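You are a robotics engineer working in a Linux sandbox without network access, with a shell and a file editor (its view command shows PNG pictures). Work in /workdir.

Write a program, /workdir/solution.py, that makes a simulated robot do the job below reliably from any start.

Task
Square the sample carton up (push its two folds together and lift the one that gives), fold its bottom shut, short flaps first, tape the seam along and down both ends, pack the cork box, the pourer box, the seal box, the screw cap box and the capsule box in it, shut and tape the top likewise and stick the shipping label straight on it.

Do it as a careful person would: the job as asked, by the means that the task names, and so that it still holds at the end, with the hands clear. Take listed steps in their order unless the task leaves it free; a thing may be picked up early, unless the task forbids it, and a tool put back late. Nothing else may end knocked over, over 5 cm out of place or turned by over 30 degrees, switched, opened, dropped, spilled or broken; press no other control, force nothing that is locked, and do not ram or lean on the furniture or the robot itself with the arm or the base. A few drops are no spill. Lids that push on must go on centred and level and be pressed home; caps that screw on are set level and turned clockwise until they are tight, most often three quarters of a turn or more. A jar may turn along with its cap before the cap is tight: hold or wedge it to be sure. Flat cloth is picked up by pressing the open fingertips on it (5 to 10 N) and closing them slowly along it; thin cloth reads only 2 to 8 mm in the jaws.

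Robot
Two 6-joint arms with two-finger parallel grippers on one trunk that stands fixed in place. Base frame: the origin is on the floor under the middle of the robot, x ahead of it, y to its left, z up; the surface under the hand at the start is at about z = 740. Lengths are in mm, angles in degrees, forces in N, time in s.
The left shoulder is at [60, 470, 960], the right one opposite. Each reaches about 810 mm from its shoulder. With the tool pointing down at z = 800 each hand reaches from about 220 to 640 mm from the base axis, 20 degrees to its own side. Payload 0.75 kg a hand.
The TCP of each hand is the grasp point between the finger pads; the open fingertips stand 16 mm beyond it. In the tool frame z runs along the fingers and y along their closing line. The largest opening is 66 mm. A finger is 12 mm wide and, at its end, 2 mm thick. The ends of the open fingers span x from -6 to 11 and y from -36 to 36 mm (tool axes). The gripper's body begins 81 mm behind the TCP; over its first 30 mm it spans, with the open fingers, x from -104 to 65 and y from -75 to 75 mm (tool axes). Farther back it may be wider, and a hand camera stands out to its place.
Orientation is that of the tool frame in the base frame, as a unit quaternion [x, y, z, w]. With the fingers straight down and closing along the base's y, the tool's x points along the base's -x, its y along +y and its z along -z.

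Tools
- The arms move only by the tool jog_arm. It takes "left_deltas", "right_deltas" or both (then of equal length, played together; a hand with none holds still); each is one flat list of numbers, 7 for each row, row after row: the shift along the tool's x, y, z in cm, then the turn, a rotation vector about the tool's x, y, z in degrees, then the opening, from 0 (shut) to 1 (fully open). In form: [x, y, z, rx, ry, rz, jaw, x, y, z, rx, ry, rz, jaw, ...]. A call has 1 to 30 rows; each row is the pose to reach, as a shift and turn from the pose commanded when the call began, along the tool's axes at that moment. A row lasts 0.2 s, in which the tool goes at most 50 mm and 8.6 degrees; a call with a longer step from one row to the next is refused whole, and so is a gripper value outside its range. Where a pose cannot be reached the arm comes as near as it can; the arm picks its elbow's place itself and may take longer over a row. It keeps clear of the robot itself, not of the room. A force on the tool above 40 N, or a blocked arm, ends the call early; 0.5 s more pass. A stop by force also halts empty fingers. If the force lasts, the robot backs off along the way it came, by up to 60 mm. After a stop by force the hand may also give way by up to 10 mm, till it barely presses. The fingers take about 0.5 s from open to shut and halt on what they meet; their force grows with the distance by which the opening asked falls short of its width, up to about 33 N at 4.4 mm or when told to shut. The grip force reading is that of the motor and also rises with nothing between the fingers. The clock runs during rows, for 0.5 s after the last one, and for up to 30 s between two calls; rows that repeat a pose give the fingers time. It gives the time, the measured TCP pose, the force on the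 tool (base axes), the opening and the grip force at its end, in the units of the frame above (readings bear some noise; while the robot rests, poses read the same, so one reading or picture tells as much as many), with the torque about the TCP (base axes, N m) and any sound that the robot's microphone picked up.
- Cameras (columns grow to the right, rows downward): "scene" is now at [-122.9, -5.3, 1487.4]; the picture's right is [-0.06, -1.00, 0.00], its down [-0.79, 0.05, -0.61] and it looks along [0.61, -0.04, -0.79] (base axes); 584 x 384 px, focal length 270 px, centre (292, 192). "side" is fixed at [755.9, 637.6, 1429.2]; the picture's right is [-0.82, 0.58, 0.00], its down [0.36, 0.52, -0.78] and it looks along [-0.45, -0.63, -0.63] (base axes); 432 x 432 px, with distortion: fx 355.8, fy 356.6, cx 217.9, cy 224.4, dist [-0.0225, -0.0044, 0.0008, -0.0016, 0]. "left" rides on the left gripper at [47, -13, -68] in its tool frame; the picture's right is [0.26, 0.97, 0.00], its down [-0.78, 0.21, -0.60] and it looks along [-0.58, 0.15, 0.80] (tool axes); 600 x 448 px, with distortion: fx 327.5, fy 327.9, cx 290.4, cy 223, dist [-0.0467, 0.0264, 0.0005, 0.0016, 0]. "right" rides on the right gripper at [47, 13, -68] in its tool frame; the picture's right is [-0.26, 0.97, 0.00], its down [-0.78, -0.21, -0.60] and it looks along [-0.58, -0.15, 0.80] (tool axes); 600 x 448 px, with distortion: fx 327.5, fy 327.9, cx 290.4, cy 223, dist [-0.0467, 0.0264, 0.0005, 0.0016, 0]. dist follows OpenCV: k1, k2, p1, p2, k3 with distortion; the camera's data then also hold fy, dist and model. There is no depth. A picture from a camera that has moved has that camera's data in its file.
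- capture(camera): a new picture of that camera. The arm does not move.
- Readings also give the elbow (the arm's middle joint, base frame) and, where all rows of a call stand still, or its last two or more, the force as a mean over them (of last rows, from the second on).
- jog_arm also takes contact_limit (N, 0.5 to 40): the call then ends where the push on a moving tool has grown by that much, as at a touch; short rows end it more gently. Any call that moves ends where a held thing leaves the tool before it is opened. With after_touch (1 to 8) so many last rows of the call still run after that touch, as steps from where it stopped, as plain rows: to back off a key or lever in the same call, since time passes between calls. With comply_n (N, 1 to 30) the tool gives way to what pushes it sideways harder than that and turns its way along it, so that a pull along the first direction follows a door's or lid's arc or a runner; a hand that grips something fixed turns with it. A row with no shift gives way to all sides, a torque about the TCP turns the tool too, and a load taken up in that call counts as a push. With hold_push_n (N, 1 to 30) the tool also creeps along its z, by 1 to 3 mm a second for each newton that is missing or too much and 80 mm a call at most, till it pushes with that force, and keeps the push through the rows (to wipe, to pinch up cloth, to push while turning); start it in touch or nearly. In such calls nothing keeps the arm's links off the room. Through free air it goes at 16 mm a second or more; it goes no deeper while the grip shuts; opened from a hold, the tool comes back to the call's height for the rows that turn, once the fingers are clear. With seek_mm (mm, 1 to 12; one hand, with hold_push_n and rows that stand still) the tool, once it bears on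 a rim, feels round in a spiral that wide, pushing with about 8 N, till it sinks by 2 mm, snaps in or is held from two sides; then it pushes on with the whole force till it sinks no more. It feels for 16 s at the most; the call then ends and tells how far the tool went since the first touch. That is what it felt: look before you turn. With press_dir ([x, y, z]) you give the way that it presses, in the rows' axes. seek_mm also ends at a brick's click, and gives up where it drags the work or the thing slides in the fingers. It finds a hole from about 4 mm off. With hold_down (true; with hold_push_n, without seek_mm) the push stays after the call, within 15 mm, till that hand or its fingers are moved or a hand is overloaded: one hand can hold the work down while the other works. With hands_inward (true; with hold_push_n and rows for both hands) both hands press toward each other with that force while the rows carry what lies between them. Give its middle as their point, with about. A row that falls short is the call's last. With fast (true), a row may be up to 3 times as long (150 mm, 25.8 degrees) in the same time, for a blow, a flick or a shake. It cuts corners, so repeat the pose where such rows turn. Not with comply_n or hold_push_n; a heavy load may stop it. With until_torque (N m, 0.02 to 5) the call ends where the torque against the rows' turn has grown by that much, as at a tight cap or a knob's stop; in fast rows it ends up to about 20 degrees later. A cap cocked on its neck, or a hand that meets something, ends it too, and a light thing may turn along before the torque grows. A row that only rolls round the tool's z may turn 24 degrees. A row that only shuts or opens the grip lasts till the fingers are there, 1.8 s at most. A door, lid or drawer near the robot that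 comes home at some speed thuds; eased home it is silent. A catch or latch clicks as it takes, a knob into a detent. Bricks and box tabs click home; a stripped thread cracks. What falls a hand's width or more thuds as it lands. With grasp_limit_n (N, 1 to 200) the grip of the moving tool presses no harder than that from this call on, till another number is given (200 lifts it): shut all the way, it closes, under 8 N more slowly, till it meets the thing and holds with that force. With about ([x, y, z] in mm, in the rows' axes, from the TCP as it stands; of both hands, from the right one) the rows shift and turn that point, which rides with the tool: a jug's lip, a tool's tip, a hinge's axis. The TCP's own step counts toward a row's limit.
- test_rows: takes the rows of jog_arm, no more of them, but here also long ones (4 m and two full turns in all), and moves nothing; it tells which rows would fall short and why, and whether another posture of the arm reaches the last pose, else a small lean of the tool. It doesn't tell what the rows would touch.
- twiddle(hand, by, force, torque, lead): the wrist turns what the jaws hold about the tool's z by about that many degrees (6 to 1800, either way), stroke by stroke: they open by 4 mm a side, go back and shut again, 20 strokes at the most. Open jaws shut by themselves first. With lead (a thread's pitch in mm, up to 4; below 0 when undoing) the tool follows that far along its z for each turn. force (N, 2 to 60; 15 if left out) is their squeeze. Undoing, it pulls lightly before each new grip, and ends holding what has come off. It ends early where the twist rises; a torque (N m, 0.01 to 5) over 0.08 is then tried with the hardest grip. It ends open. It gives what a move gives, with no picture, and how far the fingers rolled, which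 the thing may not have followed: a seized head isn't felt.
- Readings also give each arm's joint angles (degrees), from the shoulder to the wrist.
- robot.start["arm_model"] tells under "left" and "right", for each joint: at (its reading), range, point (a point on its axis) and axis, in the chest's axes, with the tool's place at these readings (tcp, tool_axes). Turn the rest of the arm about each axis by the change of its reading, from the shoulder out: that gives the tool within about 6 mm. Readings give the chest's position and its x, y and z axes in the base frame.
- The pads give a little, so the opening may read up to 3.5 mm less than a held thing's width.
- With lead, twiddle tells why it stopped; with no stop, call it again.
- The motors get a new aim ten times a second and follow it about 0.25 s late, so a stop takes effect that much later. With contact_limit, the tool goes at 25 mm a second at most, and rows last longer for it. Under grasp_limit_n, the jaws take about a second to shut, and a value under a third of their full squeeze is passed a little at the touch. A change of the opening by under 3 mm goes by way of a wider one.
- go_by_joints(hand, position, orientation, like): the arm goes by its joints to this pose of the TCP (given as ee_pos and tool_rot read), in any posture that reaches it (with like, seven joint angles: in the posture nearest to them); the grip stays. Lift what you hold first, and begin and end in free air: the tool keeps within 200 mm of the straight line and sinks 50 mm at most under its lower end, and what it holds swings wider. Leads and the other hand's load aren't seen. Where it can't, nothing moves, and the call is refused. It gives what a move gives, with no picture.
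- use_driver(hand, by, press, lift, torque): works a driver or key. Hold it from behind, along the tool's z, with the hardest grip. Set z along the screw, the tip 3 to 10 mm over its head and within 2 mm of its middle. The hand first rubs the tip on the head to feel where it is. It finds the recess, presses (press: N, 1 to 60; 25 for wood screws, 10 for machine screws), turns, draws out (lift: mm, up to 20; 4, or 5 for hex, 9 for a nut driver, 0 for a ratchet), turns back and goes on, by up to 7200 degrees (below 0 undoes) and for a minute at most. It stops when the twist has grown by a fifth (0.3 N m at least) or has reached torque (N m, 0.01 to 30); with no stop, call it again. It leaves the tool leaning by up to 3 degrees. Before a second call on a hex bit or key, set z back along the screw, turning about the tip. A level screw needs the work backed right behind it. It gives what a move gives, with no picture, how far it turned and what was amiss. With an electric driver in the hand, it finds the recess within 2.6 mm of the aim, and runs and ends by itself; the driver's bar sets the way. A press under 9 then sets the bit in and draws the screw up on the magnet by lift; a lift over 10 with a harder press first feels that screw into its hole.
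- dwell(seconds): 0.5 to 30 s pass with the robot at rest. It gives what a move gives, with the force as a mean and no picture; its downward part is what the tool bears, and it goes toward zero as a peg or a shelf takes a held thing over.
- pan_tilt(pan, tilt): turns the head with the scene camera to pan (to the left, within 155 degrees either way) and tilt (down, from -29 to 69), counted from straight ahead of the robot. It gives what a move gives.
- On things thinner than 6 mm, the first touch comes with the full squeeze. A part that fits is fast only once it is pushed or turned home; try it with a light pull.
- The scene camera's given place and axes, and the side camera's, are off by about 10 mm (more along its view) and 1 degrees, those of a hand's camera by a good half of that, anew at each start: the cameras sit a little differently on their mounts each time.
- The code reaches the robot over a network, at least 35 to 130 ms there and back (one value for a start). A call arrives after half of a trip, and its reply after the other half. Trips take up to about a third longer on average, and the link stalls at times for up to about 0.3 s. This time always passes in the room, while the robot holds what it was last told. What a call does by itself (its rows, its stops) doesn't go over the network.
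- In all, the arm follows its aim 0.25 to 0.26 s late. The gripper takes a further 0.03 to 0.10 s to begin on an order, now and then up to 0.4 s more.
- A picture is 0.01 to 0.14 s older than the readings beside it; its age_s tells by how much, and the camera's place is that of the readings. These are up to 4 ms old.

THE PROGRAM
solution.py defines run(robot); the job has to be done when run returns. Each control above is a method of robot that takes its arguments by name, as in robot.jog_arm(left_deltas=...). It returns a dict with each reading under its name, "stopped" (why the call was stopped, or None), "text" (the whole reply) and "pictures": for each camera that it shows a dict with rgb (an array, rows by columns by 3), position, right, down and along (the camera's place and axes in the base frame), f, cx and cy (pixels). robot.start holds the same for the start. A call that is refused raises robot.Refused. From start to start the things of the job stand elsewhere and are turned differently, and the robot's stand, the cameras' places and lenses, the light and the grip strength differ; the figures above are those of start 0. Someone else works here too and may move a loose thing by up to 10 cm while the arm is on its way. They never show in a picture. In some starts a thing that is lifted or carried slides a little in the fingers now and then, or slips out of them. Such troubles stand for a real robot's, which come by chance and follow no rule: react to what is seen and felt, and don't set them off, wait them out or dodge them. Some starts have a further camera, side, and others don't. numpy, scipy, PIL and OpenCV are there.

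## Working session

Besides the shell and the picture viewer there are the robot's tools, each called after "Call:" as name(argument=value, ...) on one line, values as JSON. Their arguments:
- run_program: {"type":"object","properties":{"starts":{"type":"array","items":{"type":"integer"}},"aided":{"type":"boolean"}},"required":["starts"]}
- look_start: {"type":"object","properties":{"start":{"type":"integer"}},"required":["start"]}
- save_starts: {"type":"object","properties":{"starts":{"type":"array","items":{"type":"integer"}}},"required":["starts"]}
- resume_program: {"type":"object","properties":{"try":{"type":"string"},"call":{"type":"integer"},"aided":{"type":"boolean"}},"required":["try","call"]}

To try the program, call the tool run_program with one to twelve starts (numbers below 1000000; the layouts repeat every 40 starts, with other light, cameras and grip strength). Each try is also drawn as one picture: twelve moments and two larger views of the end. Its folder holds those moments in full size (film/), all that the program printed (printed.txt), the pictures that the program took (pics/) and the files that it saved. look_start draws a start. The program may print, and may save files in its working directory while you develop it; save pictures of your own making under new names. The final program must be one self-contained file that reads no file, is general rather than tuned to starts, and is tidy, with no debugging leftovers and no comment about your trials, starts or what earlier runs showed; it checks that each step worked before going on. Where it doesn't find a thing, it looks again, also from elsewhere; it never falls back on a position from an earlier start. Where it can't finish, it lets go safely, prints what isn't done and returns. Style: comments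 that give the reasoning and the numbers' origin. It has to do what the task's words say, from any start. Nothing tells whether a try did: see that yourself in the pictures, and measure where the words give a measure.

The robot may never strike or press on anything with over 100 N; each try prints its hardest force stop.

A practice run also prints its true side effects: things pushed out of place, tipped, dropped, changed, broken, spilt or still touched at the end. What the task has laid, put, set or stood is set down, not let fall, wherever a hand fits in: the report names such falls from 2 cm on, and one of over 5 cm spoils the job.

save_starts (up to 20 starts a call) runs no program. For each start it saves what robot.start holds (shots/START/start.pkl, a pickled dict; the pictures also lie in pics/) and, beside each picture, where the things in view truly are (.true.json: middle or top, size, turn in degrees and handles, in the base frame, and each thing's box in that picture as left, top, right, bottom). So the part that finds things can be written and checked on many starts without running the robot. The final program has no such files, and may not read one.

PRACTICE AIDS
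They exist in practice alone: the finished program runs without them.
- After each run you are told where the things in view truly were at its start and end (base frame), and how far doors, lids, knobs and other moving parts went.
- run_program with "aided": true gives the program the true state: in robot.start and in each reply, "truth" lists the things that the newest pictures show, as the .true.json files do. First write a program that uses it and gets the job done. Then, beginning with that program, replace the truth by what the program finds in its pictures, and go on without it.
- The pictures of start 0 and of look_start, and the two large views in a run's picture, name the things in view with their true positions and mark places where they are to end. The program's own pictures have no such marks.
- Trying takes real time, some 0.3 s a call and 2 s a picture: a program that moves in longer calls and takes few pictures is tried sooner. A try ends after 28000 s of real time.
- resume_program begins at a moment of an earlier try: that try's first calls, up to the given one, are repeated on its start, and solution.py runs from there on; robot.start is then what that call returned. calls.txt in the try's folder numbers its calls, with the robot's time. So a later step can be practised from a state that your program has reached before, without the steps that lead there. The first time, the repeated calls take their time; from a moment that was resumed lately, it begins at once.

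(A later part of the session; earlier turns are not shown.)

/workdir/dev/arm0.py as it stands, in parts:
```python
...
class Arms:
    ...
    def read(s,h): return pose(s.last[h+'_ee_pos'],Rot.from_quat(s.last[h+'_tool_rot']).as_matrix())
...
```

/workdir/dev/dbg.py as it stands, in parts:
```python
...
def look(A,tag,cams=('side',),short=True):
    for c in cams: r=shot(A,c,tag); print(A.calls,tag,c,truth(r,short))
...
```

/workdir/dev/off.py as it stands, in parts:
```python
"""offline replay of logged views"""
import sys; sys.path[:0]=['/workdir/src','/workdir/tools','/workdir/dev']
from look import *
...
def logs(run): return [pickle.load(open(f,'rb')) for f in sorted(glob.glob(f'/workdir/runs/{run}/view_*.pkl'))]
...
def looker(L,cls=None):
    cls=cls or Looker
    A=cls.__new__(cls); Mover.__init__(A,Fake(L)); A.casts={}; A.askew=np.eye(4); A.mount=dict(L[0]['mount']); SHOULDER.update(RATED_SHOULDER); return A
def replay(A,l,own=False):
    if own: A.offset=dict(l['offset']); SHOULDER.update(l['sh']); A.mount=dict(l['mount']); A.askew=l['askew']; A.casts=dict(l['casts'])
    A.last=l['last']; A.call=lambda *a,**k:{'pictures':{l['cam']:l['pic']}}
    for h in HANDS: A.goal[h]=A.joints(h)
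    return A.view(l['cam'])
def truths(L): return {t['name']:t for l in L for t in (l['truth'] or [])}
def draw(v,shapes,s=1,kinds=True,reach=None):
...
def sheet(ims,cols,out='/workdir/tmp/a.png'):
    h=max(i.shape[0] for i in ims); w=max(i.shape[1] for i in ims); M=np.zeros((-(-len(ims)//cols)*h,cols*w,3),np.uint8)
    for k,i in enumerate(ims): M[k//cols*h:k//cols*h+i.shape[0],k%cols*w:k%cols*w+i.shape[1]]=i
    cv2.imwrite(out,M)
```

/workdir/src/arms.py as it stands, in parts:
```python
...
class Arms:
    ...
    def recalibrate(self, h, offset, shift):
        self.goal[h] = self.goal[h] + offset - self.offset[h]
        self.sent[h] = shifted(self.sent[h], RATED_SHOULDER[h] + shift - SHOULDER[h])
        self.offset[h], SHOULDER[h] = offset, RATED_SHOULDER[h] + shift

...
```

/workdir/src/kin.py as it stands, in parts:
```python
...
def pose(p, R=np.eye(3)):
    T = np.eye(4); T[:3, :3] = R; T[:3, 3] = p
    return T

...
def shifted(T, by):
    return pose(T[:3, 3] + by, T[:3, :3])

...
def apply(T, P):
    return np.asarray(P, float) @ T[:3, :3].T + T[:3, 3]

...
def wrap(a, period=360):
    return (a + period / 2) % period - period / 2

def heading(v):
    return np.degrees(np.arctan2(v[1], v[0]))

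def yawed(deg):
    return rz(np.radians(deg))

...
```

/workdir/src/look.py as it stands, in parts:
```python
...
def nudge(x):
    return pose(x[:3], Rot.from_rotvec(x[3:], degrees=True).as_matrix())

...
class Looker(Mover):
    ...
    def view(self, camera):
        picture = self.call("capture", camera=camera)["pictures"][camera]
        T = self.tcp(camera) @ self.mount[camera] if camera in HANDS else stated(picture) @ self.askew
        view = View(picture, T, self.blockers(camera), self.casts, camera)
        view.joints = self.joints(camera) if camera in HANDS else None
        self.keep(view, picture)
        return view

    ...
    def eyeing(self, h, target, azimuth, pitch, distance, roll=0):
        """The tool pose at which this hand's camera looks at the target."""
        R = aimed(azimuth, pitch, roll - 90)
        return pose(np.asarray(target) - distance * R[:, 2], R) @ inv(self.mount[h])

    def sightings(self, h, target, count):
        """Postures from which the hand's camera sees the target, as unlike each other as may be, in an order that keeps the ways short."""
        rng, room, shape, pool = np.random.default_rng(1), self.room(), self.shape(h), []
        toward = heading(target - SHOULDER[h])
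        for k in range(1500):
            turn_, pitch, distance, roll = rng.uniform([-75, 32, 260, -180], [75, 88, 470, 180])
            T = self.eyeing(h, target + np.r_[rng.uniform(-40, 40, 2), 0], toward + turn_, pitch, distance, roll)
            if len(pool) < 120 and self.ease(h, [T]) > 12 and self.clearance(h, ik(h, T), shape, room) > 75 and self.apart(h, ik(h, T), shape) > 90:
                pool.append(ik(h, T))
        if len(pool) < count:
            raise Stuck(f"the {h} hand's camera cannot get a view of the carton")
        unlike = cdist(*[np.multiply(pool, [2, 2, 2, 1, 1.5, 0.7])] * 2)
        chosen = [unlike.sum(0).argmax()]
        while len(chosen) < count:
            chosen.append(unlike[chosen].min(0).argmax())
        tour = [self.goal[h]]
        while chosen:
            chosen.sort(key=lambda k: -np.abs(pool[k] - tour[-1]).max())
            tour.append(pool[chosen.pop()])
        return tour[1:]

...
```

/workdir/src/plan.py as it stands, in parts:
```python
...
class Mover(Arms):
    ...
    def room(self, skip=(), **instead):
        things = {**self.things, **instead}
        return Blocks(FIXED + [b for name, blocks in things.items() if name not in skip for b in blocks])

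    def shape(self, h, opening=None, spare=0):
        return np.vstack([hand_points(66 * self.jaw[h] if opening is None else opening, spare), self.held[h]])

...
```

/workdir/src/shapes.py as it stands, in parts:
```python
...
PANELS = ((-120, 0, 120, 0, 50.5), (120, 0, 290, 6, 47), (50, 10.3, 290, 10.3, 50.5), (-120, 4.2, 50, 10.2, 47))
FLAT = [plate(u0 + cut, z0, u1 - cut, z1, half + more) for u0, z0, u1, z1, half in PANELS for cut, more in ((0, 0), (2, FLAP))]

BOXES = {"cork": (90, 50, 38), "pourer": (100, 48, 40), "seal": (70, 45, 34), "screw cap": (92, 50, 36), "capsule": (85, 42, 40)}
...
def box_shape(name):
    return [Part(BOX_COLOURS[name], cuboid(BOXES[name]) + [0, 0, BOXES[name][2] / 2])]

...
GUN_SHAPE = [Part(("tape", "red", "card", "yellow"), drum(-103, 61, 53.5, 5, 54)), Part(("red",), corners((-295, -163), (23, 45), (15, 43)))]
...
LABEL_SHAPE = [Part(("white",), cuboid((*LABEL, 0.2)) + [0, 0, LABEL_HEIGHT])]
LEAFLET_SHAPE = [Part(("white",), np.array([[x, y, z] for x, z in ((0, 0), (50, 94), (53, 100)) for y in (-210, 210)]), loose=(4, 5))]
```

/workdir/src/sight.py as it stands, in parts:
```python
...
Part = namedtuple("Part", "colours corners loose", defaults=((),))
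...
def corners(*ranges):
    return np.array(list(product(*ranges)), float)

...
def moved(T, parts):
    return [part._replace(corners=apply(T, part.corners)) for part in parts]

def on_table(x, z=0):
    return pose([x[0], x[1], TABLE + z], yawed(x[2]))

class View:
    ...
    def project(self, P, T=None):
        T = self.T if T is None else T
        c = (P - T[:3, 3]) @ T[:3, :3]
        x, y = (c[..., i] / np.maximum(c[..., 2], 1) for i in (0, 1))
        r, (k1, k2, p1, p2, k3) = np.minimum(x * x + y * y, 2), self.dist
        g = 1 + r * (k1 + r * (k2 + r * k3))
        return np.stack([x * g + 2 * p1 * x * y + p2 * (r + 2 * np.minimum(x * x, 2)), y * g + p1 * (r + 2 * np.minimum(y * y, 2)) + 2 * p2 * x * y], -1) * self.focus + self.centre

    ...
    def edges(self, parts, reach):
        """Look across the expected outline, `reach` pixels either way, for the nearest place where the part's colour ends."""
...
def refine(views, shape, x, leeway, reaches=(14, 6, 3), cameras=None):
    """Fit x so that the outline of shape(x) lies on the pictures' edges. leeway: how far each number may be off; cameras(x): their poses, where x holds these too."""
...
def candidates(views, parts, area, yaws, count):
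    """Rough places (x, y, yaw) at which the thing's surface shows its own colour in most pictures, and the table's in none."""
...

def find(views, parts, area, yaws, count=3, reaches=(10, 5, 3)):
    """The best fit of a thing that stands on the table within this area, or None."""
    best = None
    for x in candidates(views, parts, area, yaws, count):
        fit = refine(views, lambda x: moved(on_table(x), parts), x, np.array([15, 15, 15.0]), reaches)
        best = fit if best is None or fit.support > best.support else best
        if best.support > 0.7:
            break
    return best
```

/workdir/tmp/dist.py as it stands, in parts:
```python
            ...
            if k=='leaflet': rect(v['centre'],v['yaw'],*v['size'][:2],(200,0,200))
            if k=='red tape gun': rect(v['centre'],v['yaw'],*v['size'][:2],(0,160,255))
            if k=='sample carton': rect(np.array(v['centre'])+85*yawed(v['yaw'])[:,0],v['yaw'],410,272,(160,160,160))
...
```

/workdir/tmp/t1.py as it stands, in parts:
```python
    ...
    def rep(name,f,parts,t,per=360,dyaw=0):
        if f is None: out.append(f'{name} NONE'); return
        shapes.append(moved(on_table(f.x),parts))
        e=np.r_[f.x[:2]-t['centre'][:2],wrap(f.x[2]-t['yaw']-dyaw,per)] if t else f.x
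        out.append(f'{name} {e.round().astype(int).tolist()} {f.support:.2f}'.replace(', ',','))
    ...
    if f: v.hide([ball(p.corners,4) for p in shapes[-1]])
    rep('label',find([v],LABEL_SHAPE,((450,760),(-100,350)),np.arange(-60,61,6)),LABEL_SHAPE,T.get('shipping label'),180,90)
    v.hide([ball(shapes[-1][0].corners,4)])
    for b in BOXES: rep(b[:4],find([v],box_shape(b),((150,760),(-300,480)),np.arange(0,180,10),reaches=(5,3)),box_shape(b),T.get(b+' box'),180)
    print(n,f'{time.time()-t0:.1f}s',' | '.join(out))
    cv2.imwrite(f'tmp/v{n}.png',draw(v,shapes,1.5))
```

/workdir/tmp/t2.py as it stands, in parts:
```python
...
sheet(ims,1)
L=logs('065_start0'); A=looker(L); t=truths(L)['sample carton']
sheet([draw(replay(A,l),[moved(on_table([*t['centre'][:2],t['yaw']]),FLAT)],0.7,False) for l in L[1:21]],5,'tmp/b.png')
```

View /workdir/tmp/a.png

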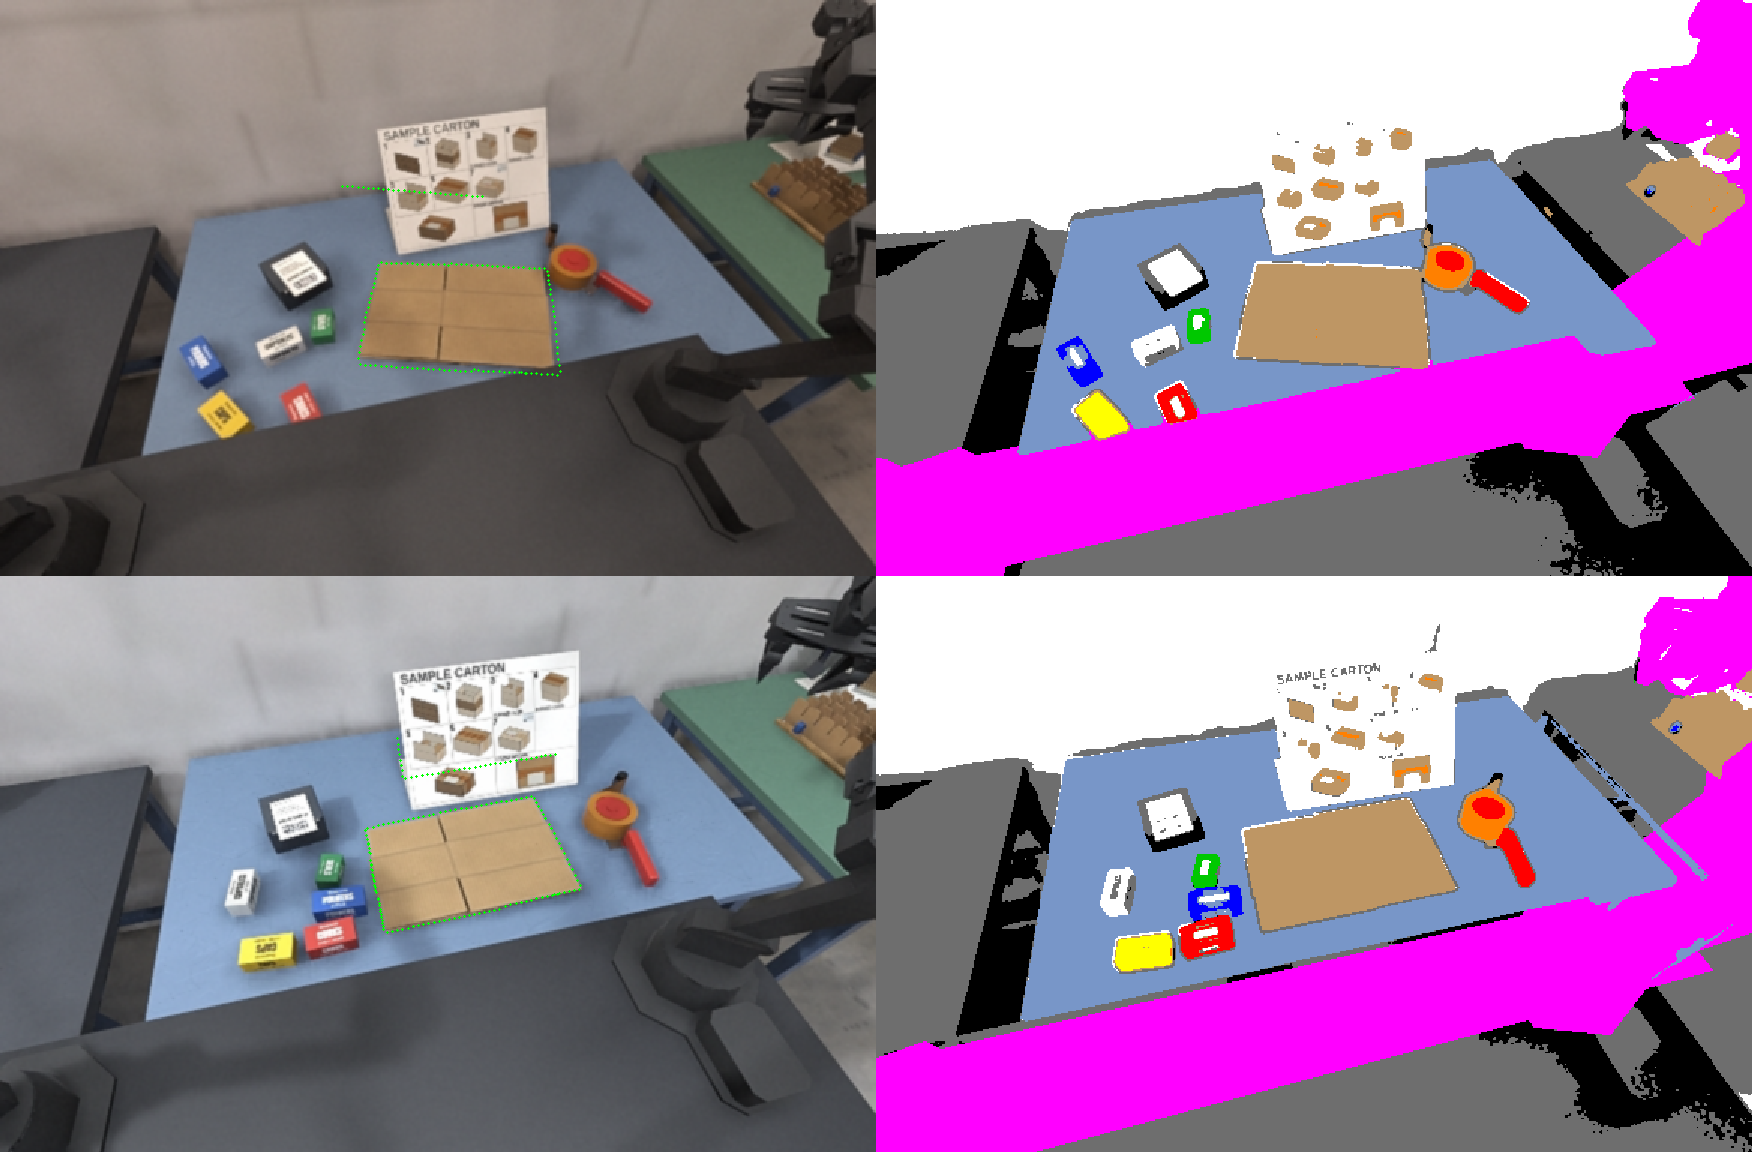

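View /workdir/tmp/b.png

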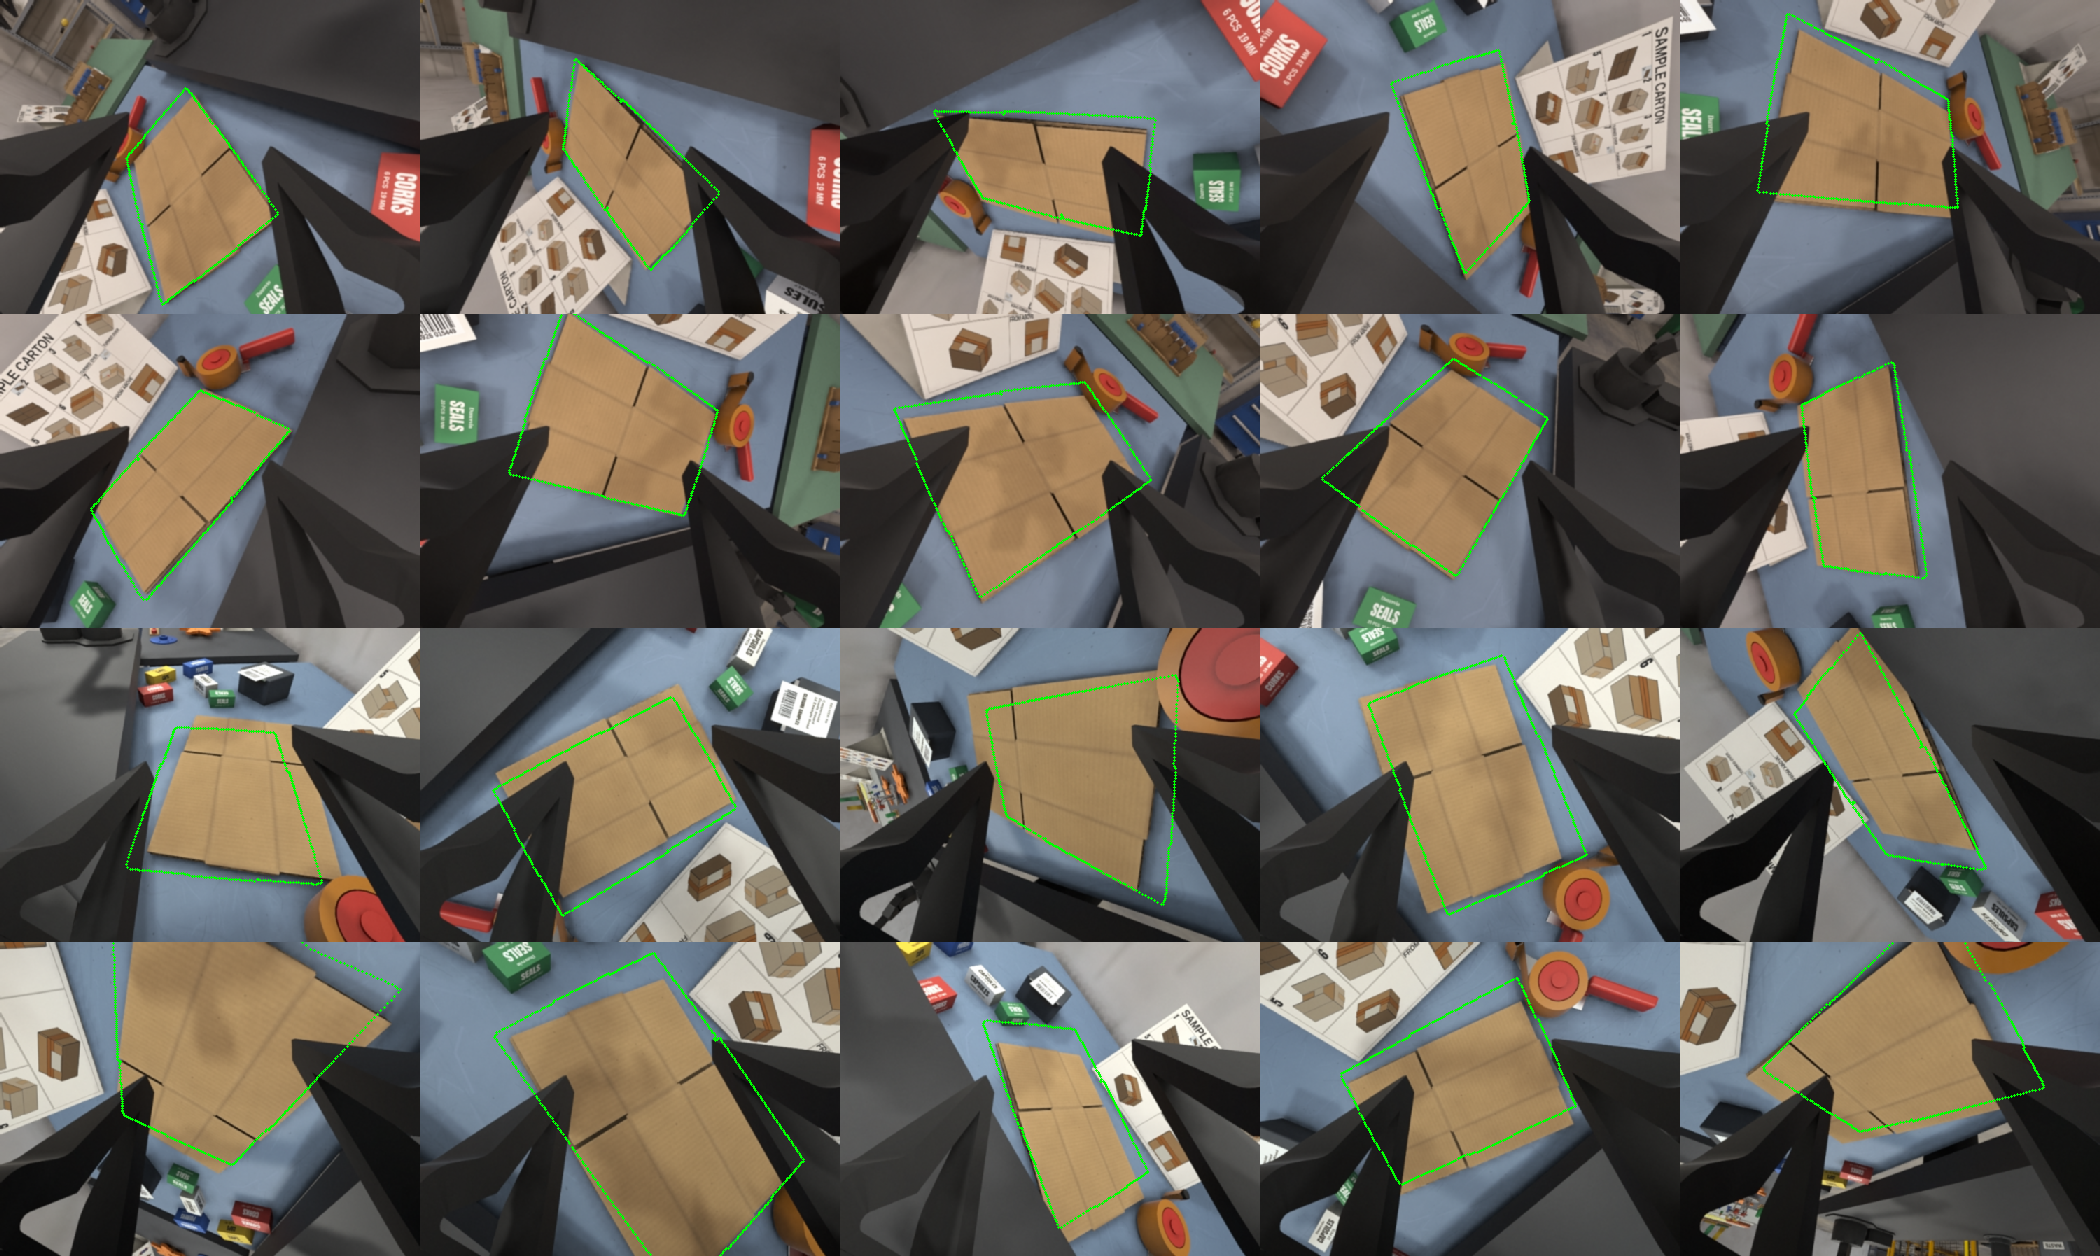

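```bash
cd /workdir; python - <<'E'
s=open('src/sight.py').read()
s=s.replace('''def find(views, parts, area, yaws, count=3, reaches=(10, 5, 3)):''','''def find(views, parts, area, yaws, count=3, reaches=(10, 5, 3), around=()):''')
s=s.replace("for x in candidates(views, parts, area, yaws, count):","for x in candidates(views, [*parts, *around], area, yaws, count):")
open('src/sight.py','w').write(s)
s=open('src/shapes.py').read()
s=s.replace('''LEAFLET_SHAPE = [Part(("white",), ''','''LEAFLET_GROUND = [Part(("table",), corners(*ranges, (0, 1))) for ranges in (((-40, -8), (-210, 210)), ((-20, 60), (225, 260)), ((-20, 60), (-260, -225)))]
LEAFLET_SHAPE = [Part(("white", "grey", "card", "tape"), ''')
s=s.replace("((0, 0), (50, 94), (53, 100))","((0, 0), (32, 60), (35, 66))")
open('src/shapes.py','w').write(s)
s=open('src/look.py').read()
s=s.replace('''        rng, room, shape, pool = np.random.default_rng(1), self.room(), self.shape(h), []
        toward = heading(target - SHOULDER[h])
        for k in range(1500):
            turn_, pitch, distance, roll = rng.uniform([-75, 32, 260, -180], [75, 88, 470, 180])
            T = self.eyeing(h, target + np.r_[rng.uniform(-40, 40, 2), 0], toward + turn_, pitch, distance, roll)
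''','''        rng, room, shape, pool = np.random.default_rng(1), self.room(), self.shape(h), []
        toward = heading(target - SHOULDER[h])
        for k in range(4000):
            turn_, pitch, distance, roll, short = rng.uniform([-75, 28, 240, -180, 0], [75, 88, 480, 180, 110 if h == "left" else 30])
            T = self.eyeing(h, target - short * yawed(toward)[:, 0], toward + turn_, pitch, distance, roll)
''')
s=s.replace("> 75 and self.apart","> 65 and self.apart")
s+='''
    def calibrate(self, views, rough):
        """Fit the arms' and cameras' errors so that all views agree on the flat carton's outline; returns the carton's (x, y, yaw) and the fit's support."""
        arm = [2, 0.5, 0.5, 4, 1.5, 1, 4, 4, 4, 4, 4, 0.5, 0.5, 0.5]
        part = {"left": slice(9, 23), "right": slice(23, 37)}
        given = [view.T for view in views]

        def camera(view, T, x):
            if view.camera not in HANDS:
                return T @ nudge(x[3:9])
            e = x[part[view.camera]]
            return shifted(fk(view.camera, view.joints + np.radians(e[:6])), [*e[6:8], 0]) @ self.mount[view.camera] @ nudge(e[8:])

        fit = refine(views, lambda x: moved(on_table(rough + x[:3]), FLAT), np.zeros(37), np.array([60, 60, 10, 10, 10, 20, 1, 1, 1] + 2 * arm),
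                     (60, 30, 12, 5, 3), lambda x: [camera(view, T, x) for view, T in zip(views, given)])
        self.askew = self.askew @ nudge(fit.x[3:9])
        for h in HANDS:
            e = fit.x[part[h]]
            self.recalibrate(h, self.offset[h] + np.radians(e[:6]), SHOULDER[h] - RATED_SHOULDER[h] + [*e[6:8], 0])
            self.mount[h] = self.mount[h] @ nudge(e[8:])
        self.fit = fit
        return rough + fit.x[:3], fit.support
'''
open('src/look.py','w').write(s)
E
cat > tmp/t3.py <<'E'
import sys; sys.path[:0]=['/workdir/dev']
from off import *
for r in sys.argv[1:]:
    L=logs(r); A=looker(L); V=[replay(A,l) for l in L]; T=truths(L); t=T['sample carton']
    leaf=find(V[:1],LEAFLET_SHAPE,((530,790),(-450,-120)),np.arange(-24,17,4),around=LEAFLET_GROUND)
    flat=find(V[:1],FLAT,((230,580),(-330,60)),np.arange(-135,-40,4))
    t0=time.time(); x,s=A.calibrate(V,flat.x)
    print(r,'leaf',leaf.x,round(leaf.support,2),'err',x-[*t['centre'][:2],t['yaw']],round(s,2),f'{time.time()-t0:.1f}s')
    f=A.fit
    for n,sl in (('scene',slice(3,9)),('left',slice(9,23)),('right',slice(23,37))): print(' ',n,f.x[sl],'\n      +-',f.spread[sl])
    S=moved(on_table(x),FLAT); out=[]
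    for v in V:
        W,n,px,c=v.edges(S,3); e=((v.project(W@np.vstack([p.corners for p in S]))-px)*n).sum(1); out.append(f'{np.median(e):.1f}/{np.median(abs(e-np.median(e))):.1f}/{len(e)/c:.1f}')
    print('  ',*out)
    if r==sys.argv[1]: sheet([draw(v,[S],1,False,3) for v in V[1:21:2]],4)
E
python tmp/t3.py 065_start0 065_start26 065_start39
```

```text
065_start0 leaf [ 569.2  -271.12    1.85] 0.94 err [ 0.56 -0.65  0.64] 0.92 6.9s
  scene [ 2.47 -3.27 -8.29  1.78  0.41  0.21] 
      +- [8.18 7.18 4.62 0.44 0.51 0.45]
  left [  0.78  -0.26   0.13  -1.66   0.58  -0.06   0.03   0.14   1.77  -6.13 -11.35   0.18   0.06  -0.  ] 
      +- [0.33 0.1  0.09 0.03 0.03 0.45 3.84 2.87 0.82 0.72 1.17 0.08 0.28 0.36]
  right [ 1.42 -0.07  0.25 -4.29 -0.89 -2.02 -0.37  0.37 -7.13  0.29 -9.83  0.05  0.32 -0.27] 
      +- [0.34 0.09 0.09 0.02 0.04 0.45 3.82 2.87 0.66 0.61 0.43 0.07 0.27 0.36]
   0.1/0.2/1.0 0.1/0.3/0.9 0.0/0.2/0.9 0.3/0.4/0.9 0.1/0.3/1.0 -0.1/0.2/0.9 0.2/0.2/1.0 -0.2/0.2/1.0 -0.1/0.2/0.9 0.1/0.3/1.0 0.1/0.2/1.0 0.3/0.4/1.0 0.0/0.1/1.0 0.2/0.3/0.9 0.2/0.3/1.0 0.1/0.3/1.0 -0.2/0.2/1.0 -0.1/0.2/1.0 0.1/0.2/1.0 0.3/0.5/1.0 0.1/0.3/1.0 0.1/0.2/1.0
065_start26 leaf [ 593.55 -338.89   -1.04] 0.86 err [-6.03 -1.49 -1.01] 0.88 8.6s
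  scene [ 3.97  5.42 -7.32  0.32  0.39  0.56] 
      +- [7.51 6.93 4.45 0.42 0.47 0.38]
  left [-1.7   0.12  0.48  2.97 -2.11  3.08 -0.78  1.04  1.84 -3.65 -6.91  0.39 -0.38  0.64] 
      +- [0.32 0.12 0.13 0.04 0.03 0.46 3.83 2.87 0.7  0.58 1.23 0.07 0.27 0.36]
  right [-0.98  0.11 -0.17  1.63  3.85  0.3   1.78 -0.59 -2.75 -0.92 -7.03  0.43 -0.09  0.07] 
      +- [0.34 0.11 0.08 0.02 0.04 0.45 3.81 2.86 0.69 0.61 0.51 0.08 0.27 0.36]
   0.1/0.1/1.0 -0.1/0.3/1.0 0.3/0.3/1.0 0.2/0.3/1.0 0.1/0.3/1.0 -0.2/0.4/1.0 0.1/0.6/1.0 0.2/0.2/1.0 0.2/0.3/1.0 -0.1/0.3/1.0 -0.1/0.1/1.0 0.3/1.3/1.0 0.0/0.5/1.0 0.1/0.7/1.0 -0.4/0.3/1.0 0.5/0.7/1.0 0.4/0.4/1.0 -0.1/0.6/1.0 0.5/0.4/1.0 0.2/0.6/0.8 0.2/0.4/1.0 0.1/0.1/1.0
065_start39 leaf [ 729.45 -245.38   -4.95] 1.0 err [-4.91  2.44  0.56] 0.92 5.4s
  scene [ 2.26  2.17 -5.27 -0.18  0.06 -0.53] 
      +- [7.93 8.02 5.69 0.49 0.5  0.48]
  left [ 0.7  -0.34  0.11 -1.72  2.63  1.14  0.67  5.6  -2.35 -1.92 10.38  0.8   0.46  0.74] 
      +- [0.32 0.14 0.14 0.04 0.03 0.46 3.86 2.87 0.72 0.65 1.04 0.08 0.27 0.37]
  right [-0.71 -0.15  0.13  5.19 -0.34  2.63 -0.15 -5.34 -3.94  1.58  0.09  0.22 -0.3   0.66] 
      +- [0.35 0.12 0.09 0.02 0.05 0.46 3.83 2.87 0.76 0.46 0.5  0.06 0.27 0.36]
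   0.0/0.1/1.0 0.0/0.2/1.0 -0.2/0.6/1.0 0.0/0.2/1.0 -0.1/0.4/1.0 -0.2/0.3/1.0 0.4/0.5/1.0 -0.1/0.2/1.0 -0.2/0.3/1.0 0.2/0.5/1.0 0.2/0.5/1.0 0.3/0.4/1.0 -0.2/0.5/1.0 -0.3/0.2/1.0 0.3/0.5/0.9 -0.3/0.2/1.0 0.3/0.3/1.0 0.4/0.4/0.9 -0.2/0.5/1.0 0.1/0.4/1.0 0.2/0.4/1.0 0.0/0.1/1.0
```

```bash
cd /workdir; cat > tmp/t4.py <<'E'
import sys; sys.path[:0]=['/workdir/dev']
from off import *
from collections import defaultdict
D=defaultdict(list); ims=[]
for r in sys.argv[1:]:
    L=logs(r); A=looker(L); V=[replay(A,l) for l in L]
    flat=find(V[:1],FLAT,((230,580),(-330,60)),np.arange(-135,-40,4))
    x,s=A.calibrate(V,flat.x); S=moved(on_table(x),FLAT)
    for v in V[1:-1]:
        W,n,px,c=v.edges(S,4); P=W@np.vstack([p.corners for p in S]); e=-((v.project(P)-px)*n).sum(1)*((P-v.T[:3,3])@v.T[:3,2])/327
        for p,ee in zip(apply(inv(on_table(x)),P),e):
            k=('A' if p[0]<-117 else 'C' if p[0]>287 else 'u%d'%(p[0]//85*85), ('far' if p[1]>130 else 'near' if p[1]<-130 else 'v%d'%(np.sign(p[1])*(abs(p[1])>50))), round(p[2]/3)*3)
            D[k].append(ee)
    for h in HANDS:
        v=[v for v in V if v.camera==h][3]; im=cv2.resize(v.rgb.astype(np.uint8)[150:330,100:520,::-1],None,fx=2,fy=2)
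        im=(255*(im/255.)**0.5).astype(np.uint8)
        P=np.array([[x,s*y,z] for s in(-1,1) for x,y,z in((-4,33,16),(9,33,16),(-4,35,16),(9,35,16))],float)
        for p in v.project(P,A.mount[h]): cv2.circle(im,tuple(np.round((p-[100,150]+.5)*2-.5).astype(int).tolist()),2,(0,255,0),-1)
        ims.append(im)
for k in sorted(D):
    if len(D[k])>60: print(k,len(D[k]),round(np.median(D[k]),2),round(np.std(D[k]),2))
sheet(ims,2)
E
python tmp/t4.py 065_start0 065_start26 065_start39
```

```text
('A', 'v-1', 0) 280 -1.05 1.03
('A', 'v-1', 6) 338 -0.29 1.11
('A', 'v0', 0) 364 1.23 0.8
('A', 'v0', 6) 480 0.39 1.46
('A', 'v1', 0) 315 -1.48 0.85
('A', 'v1', 6) 437 -0.55 1.25
('C', 'v-1', 6) 120 -0.74 1.06
('C', 'v-1', 12) 496 -0.43 1.06
('C', 'v0', 6) 124 1.63 0.82
('C', 'v0', 12) 624 0.31 1.11
('C', 'v1', 6) 105 -0.5 1.16
('C', 'v1', 12) 436 -0.44 1.05
('u-170', 'far', 3) 133 0.13 0.7
('u-170', 'far', 9) 144 -0.27 0.9
('u-170', 'near', 0) 116 -0.12 0.86
('u-170', 'near', 3) 117 -0.18 0.59
('u-85', 'far', 3) 224 0.13 0.71
('u-85', 'far', 9) 316 -0.17 0.7
('u-85', 'far', 12) 223 -0.23 0.72
('u-85', 'near', 0) 329 0.07 0.52
('u-85', 'near', 3) 334 -0.05 0.53
('u-85', 'near', 9) 69 -0.33 0.56
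('u0', 'far', 3) 110 0.28 0.82
('u0', 'far', 12) 705 -0.21 0.95
('u0', 'near', 0) 417 -0.04 0.75
('u0', 'near', 3) 173 0.04 0.64
('u0', 'near', 12) 319 -0.07 0.68
('u170', 'far', 12) 690 0.3 0.7
('u170', 'near', 3) 111 -0.73 1.21
('u170', 'near', 9) 280 0.16 0.54
('u170', 'near', 12) 301 0.28 0.66
('u255', 'far', 12) 223 0.32 0.78
('u255', 'near', 9) 124 0.09 0.61
('u255', 'near', 12) 87 0.21 0.8
('u85', 'far', 12) 713 0.2 0.69
('u85', 'near', 0) 262 -0.77 1.44
('u85', 'near', 9) 153 0.29 0.54
('u85', 'near', 12) 409 0.2 0.72
```

View /workdir/tmp/a.png

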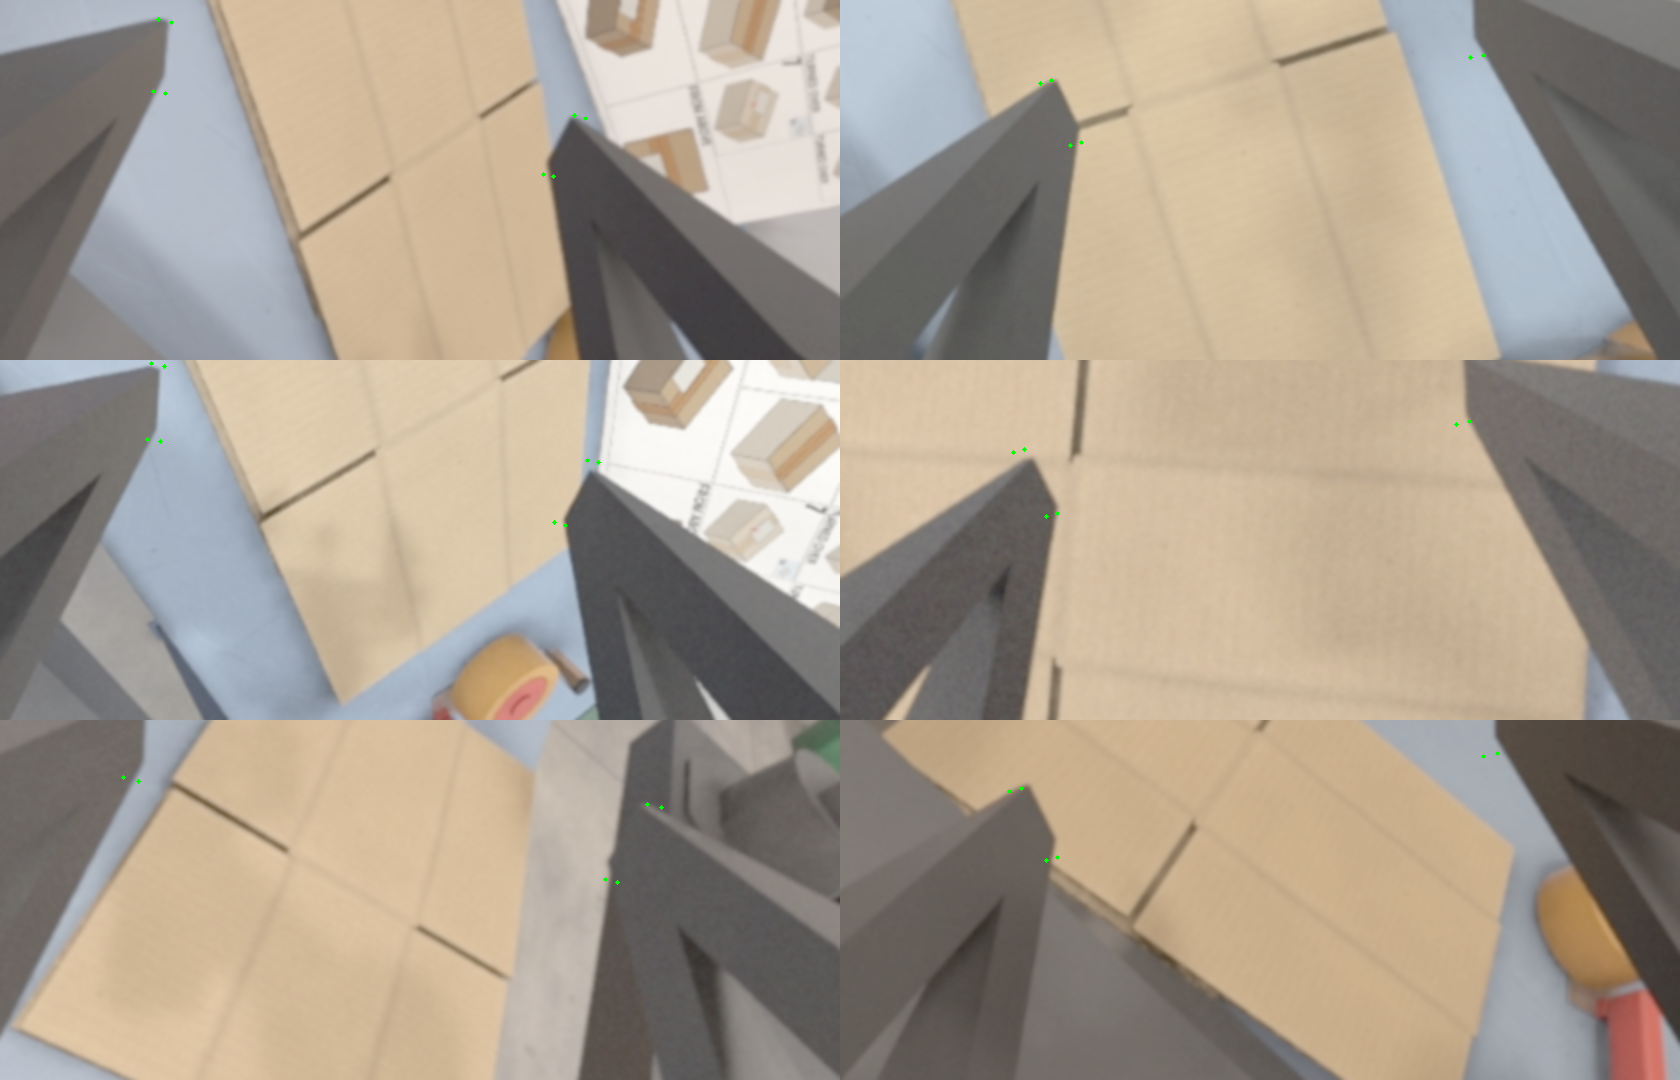

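```bash
cd /workdir; sed -i 's/for cut, more in ((0, 0), (2, FLAP))/for cut, more in ((-0.6, 0), (2.6, FLAP))/' src/shapes.py
cat > tmp/t5.py <<'E'
import sys; sys.path[:0]=['/workdir/dev']
from off import *
for r in sys.argv[1:]:
    L=logs(r); A=looker(L); V=[replay(A,l) for l in L]; T=truths(L); t=T['sample carton']
    flat=find(V[:1],FLAT,((230,580),(-330,60)),np.arange(-135,-40,4))
    x,s=A.calibrate(V,flat.x); G=on_table([*t['centre'][:2],t['yaw']])@inv(on_table(x))
    V=[replay(A,l) for l in L]; shapes=[]
    print(r,round(s,3),A.fit.x[[17,18,19,31,32,33]])
    for name,views in (('scene',V[-1:]),('all',V)):
        out=[]; t0=time.time()
        def rep(name,f,parts,t,per=360,dyaw=0,off=(0,0,0)):
            if f is None: out.append(f'{name} NONE'); return
            shapes.append(moved(on_table(f.x),parts)); P=G@on_table(f.x)@pose(off)
            e=np.r_[P[:2,3]-t['centre'][:2],wrap(heading(P[:3,0])-t['yaw']-dyaw,per)] if t else f.x
            out.append(f'{name} {e.round(1).tolist()} {f.support:.2f}'.replace(', ',','))
        shapes=[]
        f=find(views,LEAFLET_SHAPE,((530,790),(-450,-120)),np.arange(-24,17,4),around=LEAFLET_GROUND); rep('leaf',f,LEAFLET_SHAPE,T.get('leaflet'),360,90,(96,0,0))
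        rep('gun',find(views,GUN_SHAPE,((400,850),(-850,-350)),np.arange(-40,60,4)),GUN_SHAPE,T.get('red tape gun'),off=(-142,52,0))
        rep('label',find(views,LABEL_SHAPE,((450,760),(-100,350)),np.arange(-60,61,6)),LABEL_SHAPE,T.get('shipping label'),180,90)
        for b in BOXES: rep(b[:4],find(views,box_shape(b),((150,760),(-300,480)),np.arange(0,180,10),reaches=(10,5,3)),box_shape(b),T.get(b+' box'),180)
        print(' ',name,f'{time.time()-t0:.1f}s',' | '.join(out))
    if r==sys.argv[1]: sheet([draw(v,shapes,1.0,True,3) for v in [V[i] for i in (8,12,14,18)]],2)
E
python tmp/t5.py 065_start0 065_start26 065_start39
```

```text
065_start0 0.947 [  2.24  -6.13 -11.59  -7.44   0.9   -9.63]
  scene 0.3s leaf [1.5,3.3,-0.6] 0.97 | gun [-2.5,-1.7,0.2] 0.90 | label [-2.1,1.2,-0.6] 1.00 | cork [-0.8,2.8,-0.8] 0.90 | pour [-0.2,3.0,0.3] 0.89 | seal [-0.5,3.2,0.2] 0.95 | scre [-0.4,2.6,0.1] 0.93 | caps [265.2,-305.0,75.0] 0.50
  all 2.7s leaf [2.8,0.4,-0.7] 0.84 | gun [-3.5,-1.9,-0.2] 0.77 | label [0.6,1.2,0.1] 0.86 | cork [0.9,2.1,-0.6] 0.88 | pour [2.3,3.4,-0.4] 0.73 | seal [0.8,1.5,-0.5] 0.98 | scre [2.6,4.6,0.4] 0.81 | caps [254.1,-501.2,-15.3] 0.31
065_start26 0.926 [ 1.97 -4.31 -6.01 -2.95 -1.3  -7.22]
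  scene 0.3s leaf [3.5,2.0,0.3] 0.89 | gun [0.1,-2.2,-0.2] 0.91 | label [-1.0,0.8,-0.0] 1.00 | cork [-1.3,0.5,1.1] 0.94 | pour [-0.4,0.4,1.1] 0.69 | seal [1.9,1.7,3.4] 0.91 | scre [-1.5,1.6,0.3] 0.91 | caps [219.2,-136.7,10.6] 0.33
  all 2.9s leaf [3.6,39.3,0.3] 0.80 | gun [-0.7,-1.2,1.4] 0.82 | label [-2.3,-0.1,-0.0] 0.84 | cork [-1.0,0.8,0.7] 0.84 | pour [-0.2,0.2,-0.1] 0.69 | seal [0.3,0.8,0.5] 0.83 | scre [-1.7,1.5,1.7] 0.47 | caps [185.5,-419.5,-81.9] 0.40
065_start39 0.953 [-2.24 -2.17 10.41 -4.21  1.56  0.45]
  scene 0.3s leaf [722.2,-245.5,-4.2] 1.00 | gun [-1.8,-2.7,-0.5] 0.92 | label [0.2,1.5,-1.8] 1.00 | cork [1.1,1.1,0.2] 0.88 | pour [0.1,0.5,-1.0] 0.67 | seal [2.8,0.1,1.7] 0.75 | scre [0.9,2.6,1.9] 1.00 | caps [353.9,-161.8,-73.1] 0.44
  all 2.4s leaf [725.9,-215.0,-4.1] 0.94 | gun [-1.7,-1.5,0.1] 0.81 | label [0.1,0.5,0.1] 0.91 | cork [-0.2,0.8,-0.2] 0.90 | pour [-0.3,0.8,-0.4] 0.75 | seal [0.9,0.7,-0.2] 0.95 | scre [0.8,2.4,2.2] 0.88 | caps [421.9,-518.3,16.7] 0.36
```

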